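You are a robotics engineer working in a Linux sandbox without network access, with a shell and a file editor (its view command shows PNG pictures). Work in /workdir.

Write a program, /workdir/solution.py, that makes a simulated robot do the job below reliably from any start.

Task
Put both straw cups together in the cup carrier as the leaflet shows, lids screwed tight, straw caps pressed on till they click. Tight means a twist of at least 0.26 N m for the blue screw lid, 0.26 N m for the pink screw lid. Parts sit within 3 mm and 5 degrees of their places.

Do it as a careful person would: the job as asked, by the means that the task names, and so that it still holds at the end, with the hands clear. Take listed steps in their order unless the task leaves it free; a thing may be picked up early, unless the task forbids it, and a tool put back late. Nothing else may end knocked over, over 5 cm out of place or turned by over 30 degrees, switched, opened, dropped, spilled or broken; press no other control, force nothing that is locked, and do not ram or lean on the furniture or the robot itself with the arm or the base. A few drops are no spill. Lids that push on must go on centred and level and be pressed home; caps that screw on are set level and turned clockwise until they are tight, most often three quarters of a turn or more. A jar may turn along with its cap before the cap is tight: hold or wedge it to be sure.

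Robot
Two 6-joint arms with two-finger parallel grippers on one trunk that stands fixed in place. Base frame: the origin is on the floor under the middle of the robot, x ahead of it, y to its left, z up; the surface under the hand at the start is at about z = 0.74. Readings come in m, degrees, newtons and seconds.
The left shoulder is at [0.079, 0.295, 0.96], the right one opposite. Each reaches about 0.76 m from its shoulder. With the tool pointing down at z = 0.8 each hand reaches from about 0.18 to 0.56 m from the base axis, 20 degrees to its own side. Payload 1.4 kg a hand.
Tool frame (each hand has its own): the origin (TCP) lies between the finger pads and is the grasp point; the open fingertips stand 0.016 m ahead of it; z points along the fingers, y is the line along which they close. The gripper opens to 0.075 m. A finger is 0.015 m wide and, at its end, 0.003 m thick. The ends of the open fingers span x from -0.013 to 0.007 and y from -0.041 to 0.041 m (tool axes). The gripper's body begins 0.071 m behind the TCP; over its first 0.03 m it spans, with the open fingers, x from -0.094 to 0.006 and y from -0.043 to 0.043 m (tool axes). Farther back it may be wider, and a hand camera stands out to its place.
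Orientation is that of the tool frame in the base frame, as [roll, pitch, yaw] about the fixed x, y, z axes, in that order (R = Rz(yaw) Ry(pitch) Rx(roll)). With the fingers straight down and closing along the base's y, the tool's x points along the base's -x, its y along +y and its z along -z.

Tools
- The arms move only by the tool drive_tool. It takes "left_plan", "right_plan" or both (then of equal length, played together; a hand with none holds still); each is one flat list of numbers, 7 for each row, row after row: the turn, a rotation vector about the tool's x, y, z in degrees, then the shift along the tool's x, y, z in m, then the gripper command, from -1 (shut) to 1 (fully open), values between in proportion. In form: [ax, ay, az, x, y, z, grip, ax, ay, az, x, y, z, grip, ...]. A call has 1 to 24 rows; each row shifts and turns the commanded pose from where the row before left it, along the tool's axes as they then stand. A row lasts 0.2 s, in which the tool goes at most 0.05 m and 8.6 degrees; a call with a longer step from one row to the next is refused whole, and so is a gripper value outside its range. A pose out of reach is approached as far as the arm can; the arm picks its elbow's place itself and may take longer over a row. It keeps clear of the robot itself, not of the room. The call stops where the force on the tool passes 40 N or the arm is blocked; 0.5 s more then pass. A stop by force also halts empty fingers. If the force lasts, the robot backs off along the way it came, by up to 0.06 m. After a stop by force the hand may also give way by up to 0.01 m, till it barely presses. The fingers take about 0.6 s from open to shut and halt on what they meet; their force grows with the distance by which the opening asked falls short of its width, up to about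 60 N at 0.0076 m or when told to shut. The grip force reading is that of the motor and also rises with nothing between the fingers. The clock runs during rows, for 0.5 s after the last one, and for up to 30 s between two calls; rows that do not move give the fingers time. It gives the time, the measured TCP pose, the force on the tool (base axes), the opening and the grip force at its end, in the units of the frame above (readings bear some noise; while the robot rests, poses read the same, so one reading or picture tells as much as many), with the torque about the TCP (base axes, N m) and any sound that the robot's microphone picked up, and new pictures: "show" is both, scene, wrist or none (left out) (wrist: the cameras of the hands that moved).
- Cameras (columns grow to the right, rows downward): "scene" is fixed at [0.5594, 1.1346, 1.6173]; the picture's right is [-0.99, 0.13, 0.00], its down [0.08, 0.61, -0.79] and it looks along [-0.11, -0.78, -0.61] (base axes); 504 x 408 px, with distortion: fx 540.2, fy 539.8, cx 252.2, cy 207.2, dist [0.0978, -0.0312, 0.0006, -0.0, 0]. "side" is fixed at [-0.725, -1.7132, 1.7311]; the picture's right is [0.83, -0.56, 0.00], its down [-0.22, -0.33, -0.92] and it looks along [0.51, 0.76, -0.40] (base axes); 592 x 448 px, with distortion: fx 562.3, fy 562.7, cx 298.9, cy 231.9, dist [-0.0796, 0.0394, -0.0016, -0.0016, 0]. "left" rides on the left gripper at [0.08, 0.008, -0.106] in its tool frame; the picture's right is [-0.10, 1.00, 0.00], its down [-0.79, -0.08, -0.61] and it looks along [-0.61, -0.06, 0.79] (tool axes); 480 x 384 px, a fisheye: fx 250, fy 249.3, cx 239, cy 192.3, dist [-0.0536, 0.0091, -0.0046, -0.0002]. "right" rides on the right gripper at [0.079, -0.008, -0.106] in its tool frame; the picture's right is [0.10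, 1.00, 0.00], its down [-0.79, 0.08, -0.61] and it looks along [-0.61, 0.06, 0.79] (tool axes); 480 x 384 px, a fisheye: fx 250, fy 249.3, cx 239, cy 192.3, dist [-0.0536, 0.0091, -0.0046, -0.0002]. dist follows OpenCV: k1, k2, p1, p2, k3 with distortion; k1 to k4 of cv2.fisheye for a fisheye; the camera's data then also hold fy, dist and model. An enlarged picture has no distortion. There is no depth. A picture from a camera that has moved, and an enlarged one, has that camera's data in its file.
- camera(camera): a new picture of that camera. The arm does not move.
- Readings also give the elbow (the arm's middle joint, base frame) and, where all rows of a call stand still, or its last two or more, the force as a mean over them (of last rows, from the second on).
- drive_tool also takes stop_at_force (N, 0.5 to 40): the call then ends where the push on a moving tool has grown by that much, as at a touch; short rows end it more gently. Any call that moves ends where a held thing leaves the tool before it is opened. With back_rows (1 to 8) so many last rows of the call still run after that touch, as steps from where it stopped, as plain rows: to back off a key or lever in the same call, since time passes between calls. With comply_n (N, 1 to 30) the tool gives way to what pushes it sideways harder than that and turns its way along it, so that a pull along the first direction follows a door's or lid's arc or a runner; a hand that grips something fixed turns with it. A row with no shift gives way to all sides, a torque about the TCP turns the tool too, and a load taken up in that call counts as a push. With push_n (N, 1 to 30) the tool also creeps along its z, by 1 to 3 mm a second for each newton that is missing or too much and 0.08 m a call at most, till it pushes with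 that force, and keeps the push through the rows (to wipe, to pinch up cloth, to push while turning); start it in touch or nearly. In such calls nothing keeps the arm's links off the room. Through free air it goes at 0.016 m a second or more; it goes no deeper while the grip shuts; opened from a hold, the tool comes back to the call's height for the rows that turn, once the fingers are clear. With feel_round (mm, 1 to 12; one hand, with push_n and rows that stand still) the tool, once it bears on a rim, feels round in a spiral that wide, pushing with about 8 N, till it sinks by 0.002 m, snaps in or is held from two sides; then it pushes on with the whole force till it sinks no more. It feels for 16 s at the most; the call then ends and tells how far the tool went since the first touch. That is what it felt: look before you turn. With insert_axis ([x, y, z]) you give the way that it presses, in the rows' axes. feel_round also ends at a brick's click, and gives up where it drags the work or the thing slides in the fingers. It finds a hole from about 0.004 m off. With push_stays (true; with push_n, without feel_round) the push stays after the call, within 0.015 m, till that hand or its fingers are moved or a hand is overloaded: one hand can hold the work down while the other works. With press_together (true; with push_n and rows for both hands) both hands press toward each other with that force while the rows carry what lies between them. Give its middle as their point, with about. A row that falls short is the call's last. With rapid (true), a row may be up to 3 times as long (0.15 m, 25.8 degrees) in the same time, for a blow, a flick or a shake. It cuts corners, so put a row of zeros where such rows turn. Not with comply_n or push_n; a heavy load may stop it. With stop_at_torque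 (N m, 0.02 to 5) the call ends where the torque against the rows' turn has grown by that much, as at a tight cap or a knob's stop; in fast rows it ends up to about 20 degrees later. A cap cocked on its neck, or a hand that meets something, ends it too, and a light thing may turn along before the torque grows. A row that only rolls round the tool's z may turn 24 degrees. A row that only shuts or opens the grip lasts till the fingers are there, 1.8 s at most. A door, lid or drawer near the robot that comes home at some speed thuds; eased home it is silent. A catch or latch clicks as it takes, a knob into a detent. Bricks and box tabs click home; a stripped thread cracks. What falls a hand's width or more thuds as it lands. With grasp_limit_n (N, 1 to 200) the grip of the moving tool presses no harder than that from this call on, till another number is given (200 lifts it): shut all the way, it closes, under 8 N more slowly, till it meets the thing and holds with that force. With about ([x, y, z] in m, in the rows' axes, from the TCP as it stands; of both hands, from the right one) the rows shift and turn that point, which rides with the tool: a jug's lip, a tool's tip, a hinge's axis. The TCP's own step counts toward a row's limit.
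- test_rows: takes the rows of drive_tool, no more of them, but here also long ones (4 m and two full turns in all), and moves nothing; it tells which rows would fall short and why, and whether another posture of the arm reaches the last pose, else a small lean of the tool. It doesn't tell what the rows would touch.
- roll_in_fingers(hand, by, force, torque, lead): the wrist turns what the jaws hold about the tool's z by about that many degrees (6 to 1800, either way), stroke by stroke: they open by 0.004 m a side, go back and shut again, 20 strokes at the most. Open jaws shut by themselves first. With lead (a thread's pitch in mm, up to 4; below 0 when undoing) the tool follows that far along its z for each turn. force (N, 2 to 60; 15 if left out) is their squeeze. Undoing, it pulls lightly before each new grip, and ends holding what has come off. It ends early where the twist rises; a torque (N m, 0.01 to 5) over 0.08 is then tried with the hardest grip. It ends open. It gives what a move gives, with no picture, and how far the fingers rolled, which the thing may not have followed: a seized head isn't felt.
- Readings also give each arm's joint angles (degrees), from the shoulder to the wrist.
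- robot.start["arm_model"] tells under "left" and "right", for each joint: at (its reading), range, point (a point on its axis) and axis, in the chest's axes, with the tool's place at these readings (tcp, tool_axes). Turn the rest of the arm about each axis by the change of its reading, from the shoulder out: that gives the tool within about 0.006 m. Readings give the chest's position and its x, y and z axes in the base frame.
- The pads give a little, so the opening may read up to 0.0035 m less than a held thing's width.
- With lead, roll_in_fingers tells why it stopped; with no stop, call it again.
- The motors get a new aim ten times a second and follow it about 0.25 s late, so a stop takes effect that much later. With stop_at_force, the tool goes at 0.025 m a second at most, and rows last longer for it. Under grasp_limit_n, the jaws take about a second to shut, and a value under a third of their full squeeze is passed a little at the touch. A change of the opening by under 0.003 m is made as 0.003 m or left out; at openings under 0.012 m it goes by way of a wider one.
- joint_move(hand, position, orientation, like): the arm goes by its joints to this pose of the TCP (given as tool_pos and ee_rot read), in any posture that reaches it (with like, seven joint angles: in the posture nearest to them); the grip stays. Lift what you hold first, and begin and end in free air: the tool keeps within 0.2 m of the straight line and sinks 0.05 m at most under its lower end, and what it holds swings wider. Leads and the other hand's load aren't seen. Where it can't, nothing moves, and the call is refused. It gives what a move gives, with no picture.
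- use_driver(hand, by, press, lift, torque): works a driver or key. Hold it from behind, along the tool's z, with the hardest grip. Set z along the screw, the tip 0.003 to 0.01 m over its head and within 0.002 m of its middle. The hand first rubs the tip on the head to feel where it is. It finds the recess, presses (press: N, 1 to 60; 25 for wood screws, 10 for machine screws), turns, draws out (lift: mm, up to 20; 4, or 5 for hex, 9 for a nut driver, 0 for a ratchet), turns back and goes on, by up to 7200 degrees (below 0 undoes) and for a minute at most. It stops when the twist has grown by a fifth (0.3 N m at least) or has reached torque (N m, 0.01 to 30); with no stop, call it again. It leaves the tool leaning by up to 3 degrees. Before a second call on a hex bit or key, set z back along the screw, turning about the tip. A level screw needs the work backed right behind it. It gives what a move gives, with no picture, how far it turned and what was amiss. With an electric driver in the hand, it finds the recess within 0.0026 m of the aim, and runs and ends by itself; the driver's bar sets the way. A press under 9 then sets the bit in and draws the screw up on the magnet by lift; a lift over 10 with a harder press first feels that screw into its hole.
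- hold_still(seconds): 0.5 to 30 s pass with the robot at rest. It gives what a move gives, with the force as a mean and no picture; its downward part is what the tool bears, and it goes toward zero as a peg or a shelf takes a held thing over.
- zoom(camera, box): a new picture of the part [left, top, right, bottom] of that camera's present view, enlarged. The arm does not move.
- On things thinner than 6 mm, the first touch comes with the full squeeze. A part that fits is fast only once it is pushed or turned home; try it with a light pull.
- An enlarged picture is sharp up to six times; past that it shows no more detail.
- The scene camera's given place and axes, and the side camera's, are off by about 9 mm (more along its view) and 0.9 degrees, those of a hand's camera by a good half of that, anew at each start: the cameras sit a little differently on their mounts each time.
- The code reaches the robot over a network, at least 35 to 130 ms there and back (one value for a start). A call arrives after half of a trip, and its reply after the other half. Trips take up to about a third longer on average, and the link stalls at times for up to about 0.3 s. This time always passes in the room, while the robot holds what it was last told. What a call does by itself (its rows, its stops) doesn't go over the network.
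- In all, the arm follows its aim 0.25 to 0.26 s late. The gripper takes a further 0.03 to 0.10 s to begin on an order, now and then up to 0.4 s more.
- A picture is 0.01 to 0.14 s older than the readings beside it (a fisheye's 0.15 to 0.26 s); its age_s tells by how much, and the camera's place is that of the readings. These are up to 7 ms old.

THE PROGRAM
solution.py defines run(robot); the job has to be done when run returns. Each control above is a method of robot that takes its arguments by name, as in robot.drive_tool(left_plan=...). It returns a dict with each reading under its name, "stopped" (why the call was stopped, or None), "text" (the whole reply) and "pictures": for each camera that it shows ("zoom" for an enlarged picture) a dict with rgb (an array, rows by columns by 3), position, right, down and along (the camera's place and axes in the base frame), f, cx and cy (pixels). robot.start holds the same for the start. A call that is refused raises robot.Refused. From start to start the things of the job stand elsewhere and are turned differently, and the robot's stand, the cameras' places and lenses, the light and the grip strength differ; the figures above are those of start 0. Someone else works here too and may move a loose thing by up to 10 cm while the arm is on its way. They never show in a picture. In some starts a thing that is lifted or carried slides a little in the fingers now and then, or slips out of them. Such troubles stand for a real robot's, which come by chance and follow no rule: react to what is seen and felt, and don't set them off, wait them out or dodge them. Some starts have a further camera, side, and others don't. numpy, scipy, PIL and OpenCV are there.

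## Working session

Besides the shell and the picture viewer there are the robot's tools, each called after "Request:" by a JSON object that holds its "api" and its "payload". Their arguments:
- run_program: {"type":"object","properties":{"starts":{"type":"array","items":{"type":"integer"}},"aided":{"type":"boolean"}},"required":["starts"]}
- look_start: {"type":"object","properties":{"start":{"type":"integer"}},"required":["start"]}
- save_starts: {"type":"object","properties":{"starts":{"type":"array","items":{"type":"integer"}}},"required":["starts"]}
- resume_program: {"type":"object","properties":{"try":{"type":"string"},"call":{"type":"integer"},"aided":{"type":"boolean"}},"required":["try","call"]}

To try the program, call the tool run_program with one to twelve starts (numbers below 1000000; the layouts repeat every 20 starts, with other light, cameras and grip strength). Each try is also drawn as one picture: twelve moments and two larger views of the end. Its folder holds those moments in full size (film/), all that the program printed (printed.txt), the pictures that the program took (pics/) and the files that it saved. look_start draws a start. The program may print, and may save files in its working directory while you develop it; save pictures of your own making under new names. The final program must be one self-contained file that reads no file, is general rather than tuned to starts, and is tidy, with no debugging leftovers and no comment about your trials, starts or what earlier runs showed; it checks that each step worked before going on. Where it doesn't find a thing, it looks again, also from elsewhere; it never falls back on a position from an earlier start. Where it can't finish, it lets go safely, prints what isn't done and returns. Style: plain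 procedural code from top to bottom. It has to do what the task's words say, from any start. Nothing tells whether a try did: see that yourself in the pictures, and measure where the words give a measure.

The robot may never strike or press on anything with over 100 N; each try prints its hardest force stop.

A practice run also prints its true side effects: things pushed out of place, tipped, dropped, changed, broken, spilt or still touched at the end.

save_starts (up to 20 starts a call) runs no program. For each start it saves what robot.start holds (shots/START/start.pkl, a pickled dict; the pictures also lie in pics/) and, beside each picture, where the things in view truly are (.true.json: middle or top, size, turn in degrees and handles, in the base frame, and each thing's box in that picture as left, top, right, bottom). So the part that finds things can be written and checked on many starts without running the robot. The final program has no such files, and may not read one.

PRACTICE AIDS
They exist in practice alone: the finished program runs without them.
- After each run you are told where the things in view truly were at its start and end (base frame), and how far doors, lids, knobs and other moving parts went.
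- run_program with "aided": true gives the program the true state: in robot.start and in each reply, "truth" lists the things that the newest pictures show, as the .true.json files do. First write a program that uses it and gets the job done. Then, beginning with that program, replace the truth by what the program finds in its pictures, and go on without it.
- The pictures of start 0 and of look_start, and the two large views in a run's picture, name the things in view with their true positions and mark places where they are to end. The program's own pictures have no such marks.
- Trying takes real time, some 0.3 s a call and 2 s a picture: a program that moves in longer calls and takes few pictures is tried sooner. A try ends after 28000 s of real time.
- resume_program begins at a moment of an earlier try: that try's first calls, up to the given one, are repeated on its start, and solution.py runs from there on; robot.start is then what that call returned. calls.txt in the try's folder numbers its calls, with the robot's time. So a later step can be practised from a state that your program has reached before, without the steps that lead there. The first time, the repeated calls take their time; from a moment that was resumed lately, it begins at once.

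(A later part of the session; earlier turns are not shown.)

```bash
cd /workdir; cat src/a_base.py src/b_vision.py
```

```text
"""Put two straw cups together in their carrier.

The hand cameras find the parts by fitting their known outlines. The same fit tells where
each hand truly is, so the arms' errors are learnt on the way. Lengths are in metres (shape
tables in millimetres), angles in degrees unless a rotation vector holds them.
"""
import re
from collections import namedtuple
from contextlib import suppress
from itertools import combinations, product

import cv2
import numpy as np
from scipy.linalg import block_diag
from scipy.spatial.distance import cdist
from scipy.spatial.transform import Rotation

TABLE = 0.74
UP = np.array([0.0, 0.0, 1.0])
HANDS = ("left", "right")
COLOURS = ("blue", "pink")

things = {}
arms = {}
errors = {}
heard = []
berth = {"arms": 0}
chance = np.random.default_rng(0)


class Trouble(Exception):
    """A step did not work out."""


# ---------------------------------------------------------------- geometry

def rot(vector):
    return cv2.Rodrigues(np.asarray(vector, float))[0]


def rotvec(R):
    return Rotation.from_matrix(R).as_rotvec()


def about(axis, degrees):
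    return rot(np.radians(degrees) * np.eye(3)["xyz".index(axis)])


def unit(v):
    return v / (np.linalg.norm(v, axis=-1, keepdims=True) + 1e-12)


def skew(v):
    return np.array([[0, -v[2], v[1]], [v[2], 0, -v[0]], [-v[1], v[0], 0]])


def angle(a, b):
    return np.degrees(np.arccos(np.clip(unit(a) @ unit(b), -1, 1)))


def swing(a, b):
    """The shortest turn that takes direction a to direction b."""
    return rot(unit(np.cross(a, b)) * np.radians(angle(a, b)))


def compose(a, b):
    return a[0] + a[1] @ b[0], a[1] @ b[1]


def inverse(a):
    return -a[1].T @ a[0], a[1].T


def shifted(pose, by):
    return pose[0] + by, pose[1]


def point_on(pose, height):
    return pose[0] + height * pose[1][:, 2]


def twisted(pose, twist):
    return pose[0] + twist[3:], rot(twist[:3]) @ pose[1]


def twist_between(a, b):
    return np.r_[rotvec(b[1] @ a[1].T), b[0] - a[0]]


# ---------------------------------------------------------------- the arms' kinematics

SIDE = {"left": 1, "right": -1}
FINGERS_DOWN = np.diag([-1.0, 1.0, -1.0])
WRIST_TO_TCP = np.array([-0.044, 0.0, -0.1663])
STRAIGHT_ELBOW = 13.76
JOINT_LOW = np.array([-140.0, -62, 18, -88, -88, -118])
JOINT_HIGH = np.array([140.0, 118, 175, 88, 88, 118])


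def arm_base(hand):
    return np.array([0.06, 0.3 * SIDE[hand], 0.96])


def chain(hand, q):
    """A point on each joint's axis, the axes, and the tool's pose."""
    base = arm_base(hand)
    R1 = about("z", q[0])
    shoulder = base + 0.02 * R1[:, 0]
    elbow = shoulder + 0.264 * (R1 @ about("y", q[1]))[:, 2]
    forearm_end = elbow + R1 @ about("y", q[1] + q[2] - 90) @ [0.245, 0, 0.06]
    R4 = R1 @ about("y", q[1] + q[2] + q[3] - 180)
    wrist = forearm_end - 0.074 * R4[:, 2]
    R6 = R4 @ about("x", q[4]) @ about("z", q[5])
    points = np.array([base, shoulder, elbow, forearm_end, wrist, wrist])
    axes = np.array([UP, R1[:, 1], R1[:, 1], R1[:, 1], R4[:, 0], R6[:, 2]])
    return points, axes, (wrist + R6 @ WRIST_TO_TCP, R6 @ FINGERS_DOWN)


def tool_at(hand, q):
    return chain(hand, q)[2]


def jacobian(hand, q):
    points, axes, (tcp, _) = chain(hand, q)
    return np.vstack([axes.T, np.cross(axes, tcp - points).T])


def joints_for(hand, pose):
    """The joint angles for a tool pose; out of reach, the arm points there with a straight elbow."""
    G = pose[1] @ FINGERS_DOWN
    w = pose[0] - G @ WRIST_TO_TCP - arm_base(hand)
    turn = np.degrees(np.arctan2(w[1], w[0]))
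    M = about("z", -turn) @ G
    pitch = np.arctan2(M[0, 2], M[2, 2])
    lean, roll = -np.arcsin(np.clip(M[1, 2], -1, 1)), np.arctan2(M[1, 0], M[1, 1])
    out, up = np.hypot(w[0], w[1]) - 0.02 + 0.074 * np.sin(pitch), w[2] + 0.074 * np.cos(pitch)
    span, upper, fore = np.hypot(out, up), 0.264, np.hypot(0.245, 0.06)
    bend = np.arccos(np.clip((span ** 2 - upper ** 2 - fore ** 2) / (2 * upper * fore), -1, 1))
    lift = np.arctan2(out, up) - np.arctan2(fore * np.sin(bend), upper + fore * np.cos(bend))
    lift, bend, pitch, lean, roll = np.degrees([lift, bend, pitch, lean, roll])
    elbow = bend + STRAIGHT_ELBOW
    return np.array([turn, lift, elbow, pitch - lift - elbow + 180, lean, roll])


def joint_room(q):
    """Degrees to the nearest joint limit; a nearly straight elbow counts as one."""
    return min((q - JOINT_LOW).min(), (JOINT_HIGH - q).min(), (q[2] - 30) / 2)


# ---------------------------------------------------------------- where the hands truly are
# The true pose differs from the read one by a twist. That twist is a Gaussian process over
# the postures: offsets and slow drifts of the joints, their play, and errors of the mounts.

JOINT_OFFSET = np.radians([1.0, 1.0, 1.2, 2.0, 2.0, 3.0])
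JOINT_DRIFT = np.radians([0.3, 0.4, 0.4, 0.5, 0.5, 0.5])
JOINT_PLAY = np.radians([0.15, 0.12, 0.12, 0.2, 0.2, 0.25])
MOUNT_ERROR = np.r_[np.radians([0.7, 0.7, 0.7]), 0.003, 0.003, 0.003]
TOOL_ERROR = np.r_[np.radians([0.7, 0.7, 0.7]), 0.001, 0.001, 0.001]
LOOSE_ERROR = np.r_[np.radians([0.3, 0.3, 0.3]), 0.001, 0.001, 0.001]
MAP_ERROR = np.r_[0, 0, np.radians(3), 0.02, 0.02, 0.005]


def posture(hand, q):
    """What the error process needs to know about a posture."""
    tcp, R = tool_at(hand, q)

    def lever(point):
        return np.block([[np.eye(3), np.zeros((3, 3))], [-skew(tcp - point), np.eye(3)]])

    J = jacobian(hand, q)
    fixed = np.hstack([J * JOINT_OFFSET, lever(arm_base(hand)) * MOUNT_ERROR,
                       np.kron(np.eye(2), R) * TOOL_ERROR])
    return dict(hand=hand, q=q, J=J, fixed=fixed, map=lever([0.45, 0, TABLE]) * MAP_ERROR,
                travel=arms[hand]["travel"] + abs(q - arms[hand]["q"]))


def covariance(rows, columns):
    def stack(postures, key):
        return np.array([p[key] for p in postures])

    def outer(key, weight=None):
        a, b = stack(rows, key), stack(columns, key)
        if weight is None:
            return np.einsum("aik,bjk->aibj", a, b)
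        return np.einsum("aik,abk,bjk->aibj", a, weight, b)

    apart = stack(rows, "q")[:, None] - stack(columns, "q")
    near = np.exp(-0.5 * ((apart / 45) ** 2).sum(2))
    moved = abs(stack(rows, "travel")[:, None] - stack(columns, "travel"))
    joints = near[..., None] * JOINT_DRIFT ** 2 + np.exp(-moved / 6) * JOINT_PLAY ** 2
    own = outer("fixed") + outer("J", joints) + np.einsum("ab,ij->aibj", near, np.diag(LOOSE_ERROR ** 2))
    same = stack(rows, "hand")[:, None] == stack(columns, "hand")
    return (own * same[:, None, :, None] + outer("map")).reshape(6 * len(rows), -1)


def learn(fixes):
    """Take in fixes: postures with the information on their twist, and that times the twist (evidence)."""
    own = [[fix for fix in errors.get("fixes", []) + fixes if fix["hand"] == hand] for hand in HANDS]
    fixes = [fix for series in own for fix in series[:6] + series[6:][-34:]]
    known = block_diag(*[fix["information"] for fix in fixes])
    gain = np.linalg.inv(np.eye(len(known)) + known @ covariance(fixes, fixes))
    errors.update(fixes=fixes, weights=gain @ np.concatenate([fix["evidence"] for fix in fixes]), certainty=gain @ known)


def errors_at(postures):
    """The expected twists from the read poses to the true ones, and their covariance."""
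    prior = covariance(postures, postures)
    if not errors:
        return np.zeros((len(postures), 6)), prior
    link = covariance(postures, errors["fixes"])
    return (link @ errors["weights"]).reshape(-1, 6), prior - link @ errors["certainty"] @ link.T


def true_pose(hand, q=None):
    q = arms[hand]["q"] if q is None else q
    return twisted(tool_at(hand, q), errors_at([posture(hand, q)])[0][0])


def true_joints(hand, pose):
    """The joint readings at which the tool truly has this pose."""
    q = joints_for(hand, pose)
    for _ in range(2):
        q = joints_for(hand, twisted(pose, -errors_at([posture(hand, q)])[0][0]))
    return q


# ---------------------------------------------------------------- shapes (mm)
# Round parts: the outer profile as (radius, height), from the bottom up, and the radius of the dark
# bore in the top (of a cap, in the bottom).

PROFILE = {
    "bumper": [(28.3, 0), (29.55, 1.9), (29.55, 32)],
    "cup": [(24, 0), (26, 2), (26, 82), (23.9, 82), (23.9, 94)],
    "basket": [(16.5, 0), (19, 2.5), (19, 69.6), (23.5, 69.6), (23.5, 79)],
    "lid": [(29, 0), (29, 22.4), (27.3, 24.8), (9.6, 24.8), (9, 30)],
    "straw": [(3.95, 0), (3.95, 111.5), (6.75, 111.5), (6.75, 114.5), (3.95, 114.5), (3.95, 129), (3.3, 130)],
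    "cap": [(9, 0), (9, 19), (5.1, 24)],
}
BORE = {"bumper": 26.6, "cup": 20.45, "basket": 17, "lid": 6.2, "straw": 2.65, "cap": 4.2}
# Where a cup's stripes and a basket's rows of slots begin and end, and where the basket's wall is whole.
STRIPES = (47.9, 52.4, 56.9, 61.4, 65.9, 70.4)
SLOTS = (7.7, 22.7, 27.7, 42.7, 47.7, 62.7)
UNSLOTTED = (3.7, 5.4, 24.5, 25.9, 44.5, 45.9, 64.8, 66.3, 67.8)
CARRIER = (100, 49, 16.6)
POCKET = (52, 3, 30.5)
LABEL = (24, -44.7, -31.4)
STAND = (60, 30, 40)
LEAFLET = (210, 300, 30)
LEAFLET_DISC = (64, 137.5, 52, 21)
EXTENT = {"bumper": 0.034, "cup": 0.054, "basket": 0.046, "lid": 0.033, "straw": 0.066, "cap": 0.016,
          "carrier": 0.113, "stand": 0.075, "leaflet": 0.37}
SLENDER = ("straw", "cap")
CHANNEL = {"blue": 0, "pink": 1, "white": 2, "wood": 3}

# A finger, as (x, y beyond half the opening, z) in the tool frame.
FINGER_EDGE = [(7.3, 7.3, -14.4), (7.6, 1.85, 13.6), (5.8, 0.2, 15.4), (-5.5, 0.0, 14.6), (-33.1, 0.9, -17.3)]
FINGER_BASE = [(4, 4, -56), (7, 25, -45), (7, 31, -66), (6, 7, -70), (-60, 5, -62), (-60, 31, -66)]
CAMERA_AT = np.array([0.0795, 0.0078, -0.1055])
FAINT_GRAIN = 0.0004
SLOT_GRAIN = 0.0009
SWELL = 0.00015

edge_cache = {}


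def ring(radius, height, middle=(0, 0)):
    """Points on a level circle, and the radial directions there."""
    turn = np.linspace(0, 2 * np.pi, int(max(28, 2.2 * radius)), endpoint=False)
    radial = np.c_[np.cos(turn), np.sin(turn), 0 * turn]
    return radius * radial + [*middle, height], radial


def samples(points, along, inward, channel, face, other=None, grain=1, dashed=False):
    """Edge samples. With two faces they count where the outline runs, else where the face shows.

    Fine edges have a grain (m): they count only in a close fit, and where a pixel is smaller than that.
    Dashed ones count in any fit, but only where they are found.
    """
    columns = [points, along, inward, face, face if other is None else other]
    flags = [channel, other is not None, grain, dashed]
    return np.hstack([np.broadcast_to(c, points.shape) for c in columns] + [np.tile(flags, (len(points), 1))])


def rectangle(x0, x1, y0, y1, height, channel, spacing, sign=1):
    corners = np.array([(x0, y0, height), (x1, y0, height), (x1, y1, height), (x0, y1, height)], float)
    sides = []
    for a, b in zip(corners, np.roll(corners, -1, 0)):
        count = int(max(3, np.linalg.norm(b - a) / spacing))
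        points = a + np.outer((np.arange(count) + 0.5) / count, b - a)
        sides.append(samples(points, unit(b - a), sign * np.cross(UP, unit(b - a)), channel, UP))
    return sides


def fixed_edges(kind, colour):
    """The edges of a thing that stay in place whichever way it is seen."""
    channel, light, edges = CHANNEL[colour], CHANNEL["white"], []
    if kind == "carrier":
        x, y, top = CARRIER
        edges += rectangle(-x, x, -y, y, top, light, 5)
        for name, middle in zip(COLOURS, (-POCKET[0], POCKET[0])):
            points, radial = ring(POCKET[2], top, (middle, POCKET[1]))
            edges.append(samples(points, np.cross(UP, radial), radial, light, UP, grain=0.002))
            edges += rectangle(middle - LABEL[0], middle + LABEL[0], *LABEL[1:], top, CHANNEL[name], 3)
    elif kind == "stand":
        x, y, top = STAND
        for height, face in ((top, UP), (0, -UP)):
            for side in rectangle(-x, x, -y, y, height, channel, 4):
                edges.append(samples(side[:, :3], side[:, 3:6], side[:, 6:9] - face, channel, face, -side[:, 6:9]))
        for corner in np.array([(x, y, 0), (-x, y, 0), (x, -y, 0), (-x, -y, 0)]):
            points = corner + np.outer(np.linspace(3, top - 3, 8), UP)
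            edges.append(samples(points, UP, -np.sign(corner), channel, *np.diag(np.sign(corner))[:2]))
    elif kind == "leaflet":
        for name, middle in zip(COLOURS, LEAFLET_DISC):
            points, radial = ring(LEAFLET_DISC[3], 0, (middle, LEAFLET_DISC[2]))
            edges.append(samples(points, np.cross(UP, radial), -radial, CHANNEL[name], UP))
            edges += rectangle(middle - 17, middle + 17, 18.5, 27.5, 0, CHANNEL[name], 4)
        edges += rectangle(30, 171.5, 15.5, 84.5, 0, light, 5, sign=-1)
    else:
        corners = np.array([(0, 0)] + PROFILE[kind] + [(0, PROFILE[kind][-1][1])], float)
        runs = unit(np.diff(corners, axis=0))
        for (radius, height), before, after in zip(corners[1:-1], runs[:-1], runs[1:]):
            if before[0] * after[1] - before[1] * after[0] > 0:
                points, radial = ring(radius, height)
                a, b = (run[1] * radial - run[0] * UP for run in (before, after))
                edges.append(samples(points, np.cross(UP, radial), -a - b, channel, a, b))
        points, radial = ring(BORE[kind], corners[-1, 1] * (kind != "cap"))
        edges.append(samples(points, np.cross(UP, radial), radial, light, -UP if kind == "cap" else UP,
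                             grain=FAINT_GRAIN if kind in SLENDER else 1))
        for i, height in enumerate(STRIPES if kind == "cup" else ()):
            points, radial = ring(PROFILE["cup"][1][0], height)
            edges.append(samples(points, np.cross(UP, radial), UP if i % 2 else -UP, channel, radial, grain=0.0005))
        for i, height in enumerate(SLOTS if kind == "basket" else ()):
            points, radial = ring(PROFILE["basket"][1][0], height)
            edges.append(samples(points, np.cross(UP, radial), UP if i % 2 else -UP, channel, radial,
                                 grain=SLOT_GRAIN, dashed=True))
    return np.vstack(edges)


def close_basket(thing, eye):
    """Whether a thing is a basket so near that its slots stand out more than its outline."""
    return thing["kind"] == "basket" and np.linalg.norm(thing["pose"][0] - eye) < 0.25


def edges_of(thing, eye):
    """A thing's edges as seen from a point: places, directions, inward vectors, channels and the samples' flags."""
    kind, (p, R) = thing["kind"], thing["pose"]
    key = kind, thing["colour"]
    if key not in edge_cache:
        edge_cache[key] = fixed_edges(*key)
    edges, slotted, eye = edge_cache[key], close_basket(thing, eye), 1000 * R.T @ (eye - p)
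    view = unit(eye - edges[:, :3])
    a, b = (view * edges[:, 9:12]).sum(1), (view * edges[:, 12:15]).sum(1)
    edges = [edges[np.where(edges[:, 16] > 0, a * b < 0, a > 0.2)]]
    profile = PROFILE.get(kind, [])
    for (radius, low), (radius_above, high) in zip(profile, profile[1:]):
        if radius == radius_above and np.hypot(*eye[:2]) > 1.3 * radius:
< truncated lines 357-407 >
... :2] * ray[:, :2]).sum(1) / run
                half = np.sqrt(np.maximum(closest ** 2 - ((start[:, :2] ** 2).sum(1) - (radius - skin) ** 2) / run, 0))
                enter = np.maximum(np.minimum(a, b), closest - half)
                leave = np.minimum(np.maximum(a, b), closest + half)
            covered[near] |= np.minimum(leave, 1) > np.maximum(enter, 0) + 1e-6
    return covered


def behind_spheres(points, eye, spheres):
    sights, toward = points - eye, spheres[:, :3] - eye
    nearest = np.clip(unit(sights) @ toward.T, 0, np.linalg.norm(sights, axis=1)[:, None])
    return ((toward ** 2).sum(1) - 2 * nearest * (unit(sights) @ toward.T) + nearest ** 2 < spheres[:, 3] ** 2).any(1)


# ---------------------------------------------------------------- pictures

def nominal_mount(hand):
    s = SIDE[hand]
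    return CAMERA_AT * [1, s, 1], about("z", 90 + 5.6 * s) @ about("x", -37.74)


def project(picture, points):
    """Pixels of points given in the camera's frame."""
    x, y, z = points.T
    if picture.get("model") == "fisheye":
        off = np.hypot(x, y) + 1e-12
        turn = np.minimum(np.arctan2(off, z), 1.6)
        scale = turn * np.polyval([*picture["dist"][::-1], 1], turn ** 2) / off
    else:
        scale = 1 / np.maximum(z, 1e-3)
    return np.c_[picture["f"] * x * scale + picture["cx"], picture.get("fy", picture["f"]) * y * scale + picture["cy"]]


def pixels(picture, camera, points):
    return project(picture, (np.atleast_2d(points) - camera[0]) @ camera[1])


def on_level(picture, camera, at, height):
    """Where the rays through pixels of a fisheye picture meet a level plane."""
    x, y = (at[:, 0] - picture["cx"]) / picture["f"], (at[:, 1] - picture["cy"]) / picture["fy"]
    turn = off = np.hypot(x, y) + 1e-9
    for _ in range(5):
        turn = off / np.polyval([*picture["dist"][::-1], 1], turn ** 2)
    rays = np.c_[np.sin(turn) * x / off, np.sin(turn) * y / off, np.cos(turn)] @ camera[1].T
    return camera[0] + rays * (height - camera[0][2]) / np.minimum(rays[:, 2:], -1e-3)


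def finger_points(outline, gap, side):
    return (np.array(outline) + [0, 500 * gap, 0]) * [1, side, 1] / 1000


def free_pixels(picture, mount, gap):
    """Where a picture shows neither the hand's own gripper nor the lens's dark corners."""
    height, width = picture["rgb"].shape[:2]
    free = np.full((height, width), 255, np.uint8)
    if picture.get("model") == "fisheye":
        v, u = np.mgrid[:height, :width]
        free[np.hypot(u - picture["cx"], v - picture["cy"]) > 236] = 0
    body = np.array([(x, y, z) for x in (0.008, -0.09) for y in (-0.05, 0, 0.05) for z in (-0.068, -0.13)])
    parts = [body]
    for side in (-1, 1):
        edge, base = finger_points(FINGER_EDGE, gap, side), finger_points(FINGER_BASE, gap, side)
        parts += [edge, np.vstack([edge[[0, 3, 4]], base])]
    for part in parts:
        part = (part[:, None] + np.linspace(0, 1, 5)[:, None, None, None] * (part - part[:, None])).reshape(-1, 3)
        hull = cv2.convexHull(np.clip(pixels(picture, mount, part), -8000, 8000).astype(np.int32))
        cv2.fillConvexPoly(free, hull, 0)
    margin = 2 * int(1.5 + picture["f"] / 200) + 1
    return cv2.erode(free, np.ones((margin, margin), np.uint8), borderValue=0) > 0


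def glare(rgb):
    """How near pixels are to being burnt out, from 0 to 1."""
    return np.clip((rgb.mean(-1) - 205) / 40, 0, 1)


def prepare(picture, hand, gap):
    """A picture with even colours and a mask of the pixels that show the room."""
    arm = arms[hand]
    image = cv2.GaussianBlur(picture["rgb"].astype(np.float32), (0, 0), 0.7 if picture["f"] < 400 else 1.1)
    return dict(picture, image=image * (1 + (arm["balance"] - 1) * (1 - glare(image))[..., None]),
                free=free_pixels(picture, arm["mount"], gap))


def tones(rgb):
    """How blue, how pink, how bright and how wood-coloured pixels are; a part's edge steps by about 1."""
    r, g, b = np.moveaxis(rgb, -1, 0)
    total, washed = r + g + b + 30, 1 + 1.7 * glare(rgb)
    return np.stack([np.clip((b - r) / total / 0.25, 0, 1),
                     np.clip((r - g + np.minimum(b - g, 0)) / total / 0.09 * washed, 0, np.clip(r / 25 - 1, 0, 1)),
                     np.log(r + g + 20) / 0.22,
                     np.clip(np.minimum(r - b, 2.2 * (g - b)) / total / 0.28, 0, 1.5)], -1)


def find_edges(picture, at, inward, channel, faint, reach):
    """Along each line across an expected edge, the offset of the best step of the right kind.

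    At a faint edge, which may have its own colour behind it, any step in the shading will do.
    """
    offsets = np.arange(-np.ceil(reach) - 3, np.ceil(reach) + 3.1, 0.5)
    line = (at[:, None] + inward[:, None] * offsets[:, None]).astype(np.float32)
    rgb = cv2.remap(picture["image"], line[..., 0], line[..., 1], cv2.INTER_LINEAR, borderMode=cv2.BORDER_REPLICATE)
    free = cv2.remap(picture["free"].view(np.uint8), line[..., 0], line[..., 1], cv2.INTER_NEAREST)[:, 4:-4] > 0
    row = np.arange(len(at))
    tone = tones(rgb)[row, :, channel]
    change = rgb[:, 8:] - rgb[:, :-8]
    shading = np.linalg.norm(change, axis=2) / (np.linalg.norm(rgb[:, 4:-4], axis=2) + 40) / 0.07
    step = np.clip(tone[:, 8:] - tone[:, :-8], faint[:, None] * np.minimum(shading, 0.8), 1.5)
    slope = ((rgb[:, 5:-3] - rgb[:, 3:-5]) * unit(change)).sum(2)
    offsets, peak = offsets[4:-4], np.zeros(step.shape, bool)
    peak[:, 1:-1] = (slope[:, 1:-1] >= slope[:, :-2]) & (slope[:, 1:-1] > np.maximum(slope[:, 2:], 1.5))
    score = peak * free * (step > 0.3) * step * np.exp(-0.5 * (offsets / reach) ** 2)
    best = np.clip(score.argmax(1), 1, len(offsets) - 2)
    before, top, after = (slope[row, best + k] for k in (-1, 0, 1))
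    offset = offsets[best] + 0.25 * np.clip((before - after) / np.minimum(before - 2 * top + after, -1e-6), -1, 1)
    return offset, np.minimum(step[row, best], 1) * (score[row, best] > 0)


def measure(picture, camera, edges, reach):
    """Match edges in a picture: which are in view, their offsets and strengths, and d(offset)/d(point)."""
    points, along, inward, channel, faint = edges
    at = pixels(picture, camera, points)
    height, width = picture["free"].shape
    u, v = np.round(at).astype(int).T
    seen = picture["free"][np.clip(v, 0, height - 1), np.clip(u, 0, width - 1)]
    seen &= (points - camera[0]) @ camera[1][:, 2] > 0.02
    if not seen.any():
        return seen, np.zeros(0), np.zeros(0), np.zeros((0, 3))
    at = at[seen]
    slopes = np.stack([pixels(picture, camera, points[seen] + d) - at for d in 1e-5 * np.eye(3)], 2) / 1e-5
    tangent = unit(np.einsum("nij,nj->ni", slopes, along[seen]))
    normal = np.c_[tangent[:, 1], -tangent[:, 0]]
    normal *= np.where(np.einsum("ni,nij,nj->n", normal, slopes, inward[seen]) < 0, -1, 1)[:, None]
    offset, strength = find_edges(picture, at, normal, channel[seen], faint[seen], reach)
    return seen, offset, strength, np.einsum("ni,nij->nj", normal, slopes)


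def narrowing(widest):
    return [reach for reach in (22, 16, 12, 9, 7, 5, 4, 3, 2.5) if reach <= widest] + [2, 2]


def match(view, items, blockers, reach):
    """All matches of the items' edges in a view: points, owners, offsets, strengths and slopes."""
    camera = compose(view["tool"], view["mount"])
    parts = [edges_of(item, camera[0]) for item in items]
    owner = np.concatenate([np.full(len(part[0]), i) for i, part in enumerate(parts)])
    points, along, inward, channel, outline, grain, dashed = (np.concatenate(column) for column in zip(*parts))
    among, faint, found = [*items, *blockers], np.zeros(len(points), bool), []
    clear = ~hidden(points, camera[0], among) & ~behind_spheres(points, camera[0], view["other"])
    for colour in {item["colour"] for item in items}:
        own = np.flatnonzero(clear & outline & (channel == CHANNEL[colour]))
        beyond = camera[0] + 3 * (points[own] - 0.0005 * unit(inward[own]) - camera[0])
        faint[own] = hidden(beyond, camera[0], [thing for thing in among if thing["colour"] == colour])
    if reach > 3:
        clear &= ((grain == 1) | dashed) & ~(faint & np.array([bool(item.get("tied")) for item in items])[owner])
    grain = np.where(faint, FAINT_GRAIN, grain) / np.linalg.norm(points - camera[0], axis=1)
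    faint |= outline & np.array([close_basket(item, camera[0]) for item in items])[owner]
    for picture in view["pictures"]:
        zoom = max(1, picture["f"] / 250) ** (0.9 if reach > 3 else 0.6)
        use = np.flatnonzero(clear & (grain * picture["f"] > 1))
        seen, offset, strength, slope = measure(picture, camera, [a[use] for a in (points, along, inward, channel, faint)], reach * zoom)
        use, counts = use[seen], ~dashed[use[seen]] | (strength > 0.7)
        found.append([a[counts] for a in (points[use], owner[use], offset / zoom, strength, slope / zoom)])
    return [np.concatenate(column) for column in zip(*found)]


def pivot_of(item):
    return point_on(item["pose"], item.get("pivot", 0))


def leverage(points, slope, pivot):
    """How the offsets at some points change with a twist about a pivot."""
    return np.c_[np.cross(points - pivot, slope), slope]


def prior_of(doubt, items):
    """The information on the tools' twists, the items' twists and how much thicker each item looks than it is."""
    blocks = [doubt] + [item["doubt"] for item in items] + [SWELL ** 2 * np.eye(len(items))]
    prior = block_diag(*[np.linalg.inv(block + 1e-12 * np.eye(len(block))) for block in blocks])
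    own, index = np.eye(len(prior)), {item.get("name"): len(doubt) + 6 * i for i, item in enumerate(items)}
    for item, base in product(items, items):
        if item.get("tied") and item["on"] == base["name"]:
            a, b = index[item["name"]], index[base["name"]]
            own[a:a + 2, b:b + 2] = -np.eye(2)
            own[a + 3:a + 6, b:b + 6] = np.c_[skew(pivot_of(item) - pivot_of(base)), -np.eye(3)]
    return own.T @ prior @ own


def fit(views, doubt, items, widest, blockers=()):
    """Fit the views' tool poses and the items' poses to the pictures, in place.

    doubt is the covariance of the tools about their "expected" poses. Each item is a thing with a covariance of its
    own under "doubt"; a "held" one moves with the first tool, a "tied" one with what it is on. The items get "shown"
    (edge samples in each view) and "fitting" (those of them that fit). Returns the covariance after the fit.
    """
    first, last = 6 * len(views), 6 * len(views) + 6 * len(items)
    prior = prior_of(doubt, items)
    riding = np.array([bool(item.get("held")) for item in items])
    total = np.r_[np.ravel([twist_between(view["expected"], view["tool"]) for view in views]), np.zeros(7 * len(items))]
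    for reach in narrowing(widest):
        pivots, rows = np.array([pivot_of(item) for item in items]), []
        for v, view in enumerate(views):
            points, owner, offset, strength, slope = match(view, items, blockers, reach)
            J, each, scale = np.zeros((len(points), len(prior))), np.arange(len(points)), np.linalg.norm(slope, axis=1)
            J[:, :6] = leverage(points, slope, views[0]["tool"][0]) * riding[owner, None]
            J[:, 6 * v:6 * v + 6] -= leverage(points, slope, view["tool"][0])
            J[each[:, None], first + 6 * owner[:, None] + np.arange(6)] = leverage(points, slope, pivots[owner])
            J[each, last + owner] = -scale
            noise = (0.2 + 0.04 * reach) ** 2 + (0.0001 * scale) ** 2
            crowd = np.maximum(1, np.bincount(owner, minlength=len(items))[owner] / 30)
            rows.append((J, offset, strength / noise / crowd, owner * len(views) + v))
        J, offset, weight, group = (np.concatenate(column) for column in zip(*rows))
        step = np.zeros(len(prior))
        for width in (1, 0.6, 0.4, 0.3, 0.3):
            robust = weight / (1 + ((offset - J @ step) / (width * reach)) ** 2) ** 2
            information = J.T @ (J * robust[:, None]) + prior
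            step = np.linalg.solve(information, J.T @ (robust * offset) - prior @ total)
        total[:last] += step[:last]
        before = views[0]["tool"]
        for view, twist in zip(views, step[:first].reshape(-1, 6)):
            view["tool"] = twisted(view["tool"], twist)
        for item, pivot, twist, rides in zip(items, pivots, step[first:last].reshape(-1, 6), riding):
            turn = rot(twist[:3])
            item["pose"] = pivot + twist[3:] + turn @ (item["pose"][0] - pivot), turn @ item["pose"][1]
            if rides:
                item["pose"] = compose(views[0]["tool"], compose(inverse(before), item["pose"]))
    fitting = (weight > 0) & (abs(offset - J @ step) < 1)
    for key, which in (("shown", group), ("fitting", group[fitting])):
        for item, counts in zip(items, np.bincount(which, minlength=len(items) * len(views)).reshape(len(items), -1)):
            item[key] = counts
    return np.linalg.inv(information)[:last, :last]


def support(item):
    return item["fitting"].sum() / max(1, item["shown"].sum())


def finger_edges(gap):
    rows = []
    for side in (-1, 1):
        corners = finger_points(FINGER_EDGE, gap, side)
        inside = corners[[0, 1, 3, 4]].mean(0)
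        for a, b, count in zip(corners, corners[1:], (24, 6, 10, 24)):
            points = a + np.outer((np.arange(count) + 0.5) / count, b - a)
            rows.append(np.c_[points, np.tile(unit(b - a), (count, 1)), points - inside])
    rows = np.vstack(rows)
    return rows[:, :3], rows[:, 3:6], rows[:, 6:], np.full(len(rows), CHANNEL["white"]), np.zeros(len(rows), bool)


def calibrate_camera(hand, pictures, gap):
    """Find the camera's colour cast, and its true place on the hand from the open fingers."""
    mount = nominal_mount(hand)
    free = free_pixels(pictures[0], mount, gap)
    free[170:] = False
    grey = np.median(np.concatenate([picture["rgb"][free] for picture in pictures]), axis=0)
    arms[hand]["balance"] = (grey.mean() / grey).astype(np.float32)
    brightest = np.max([picture["rgb"] for picture in pictures], axis=0).astype(np.float32)
    image = cv2.GaussianBlur(np.minimum(brightest, 0.8 * grey.mean()), (0, 0), 0.7)
    picture = dict(pictures[0], image=image, free=np.ones(free.shape, bool))
    edges, total = finger_edges(gap), np.zeros(6)
    prior = np.diag(np.r_[np.radians([0.35] * 3), [0.004] * 3] ** -2.0)
    for reach in narrowing(16):
        seen, offset, strength, slope = measure(picture, mount, edges, reach)
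        J, step = -leverage(edges[0][seen], slope, mount[0]), np.zeros(6)
        for width in (1, 0.6, 0.4, 0.3):
            weight = strength / (1 + ((offset - J @ step) / (width * reach)) ** 2) / (0.25 * reach) ** 2
            step = np.linalg.solve(J.T @ (J * weight[:, None]) + prior, J.T @ (weight * offset) - prior @ total)
        mount, total = twisted(mount, step), total + step
    arms[hand]["mount"] = mount
    return np.mean((strength > 0) & (abs(offset) < 1))
```

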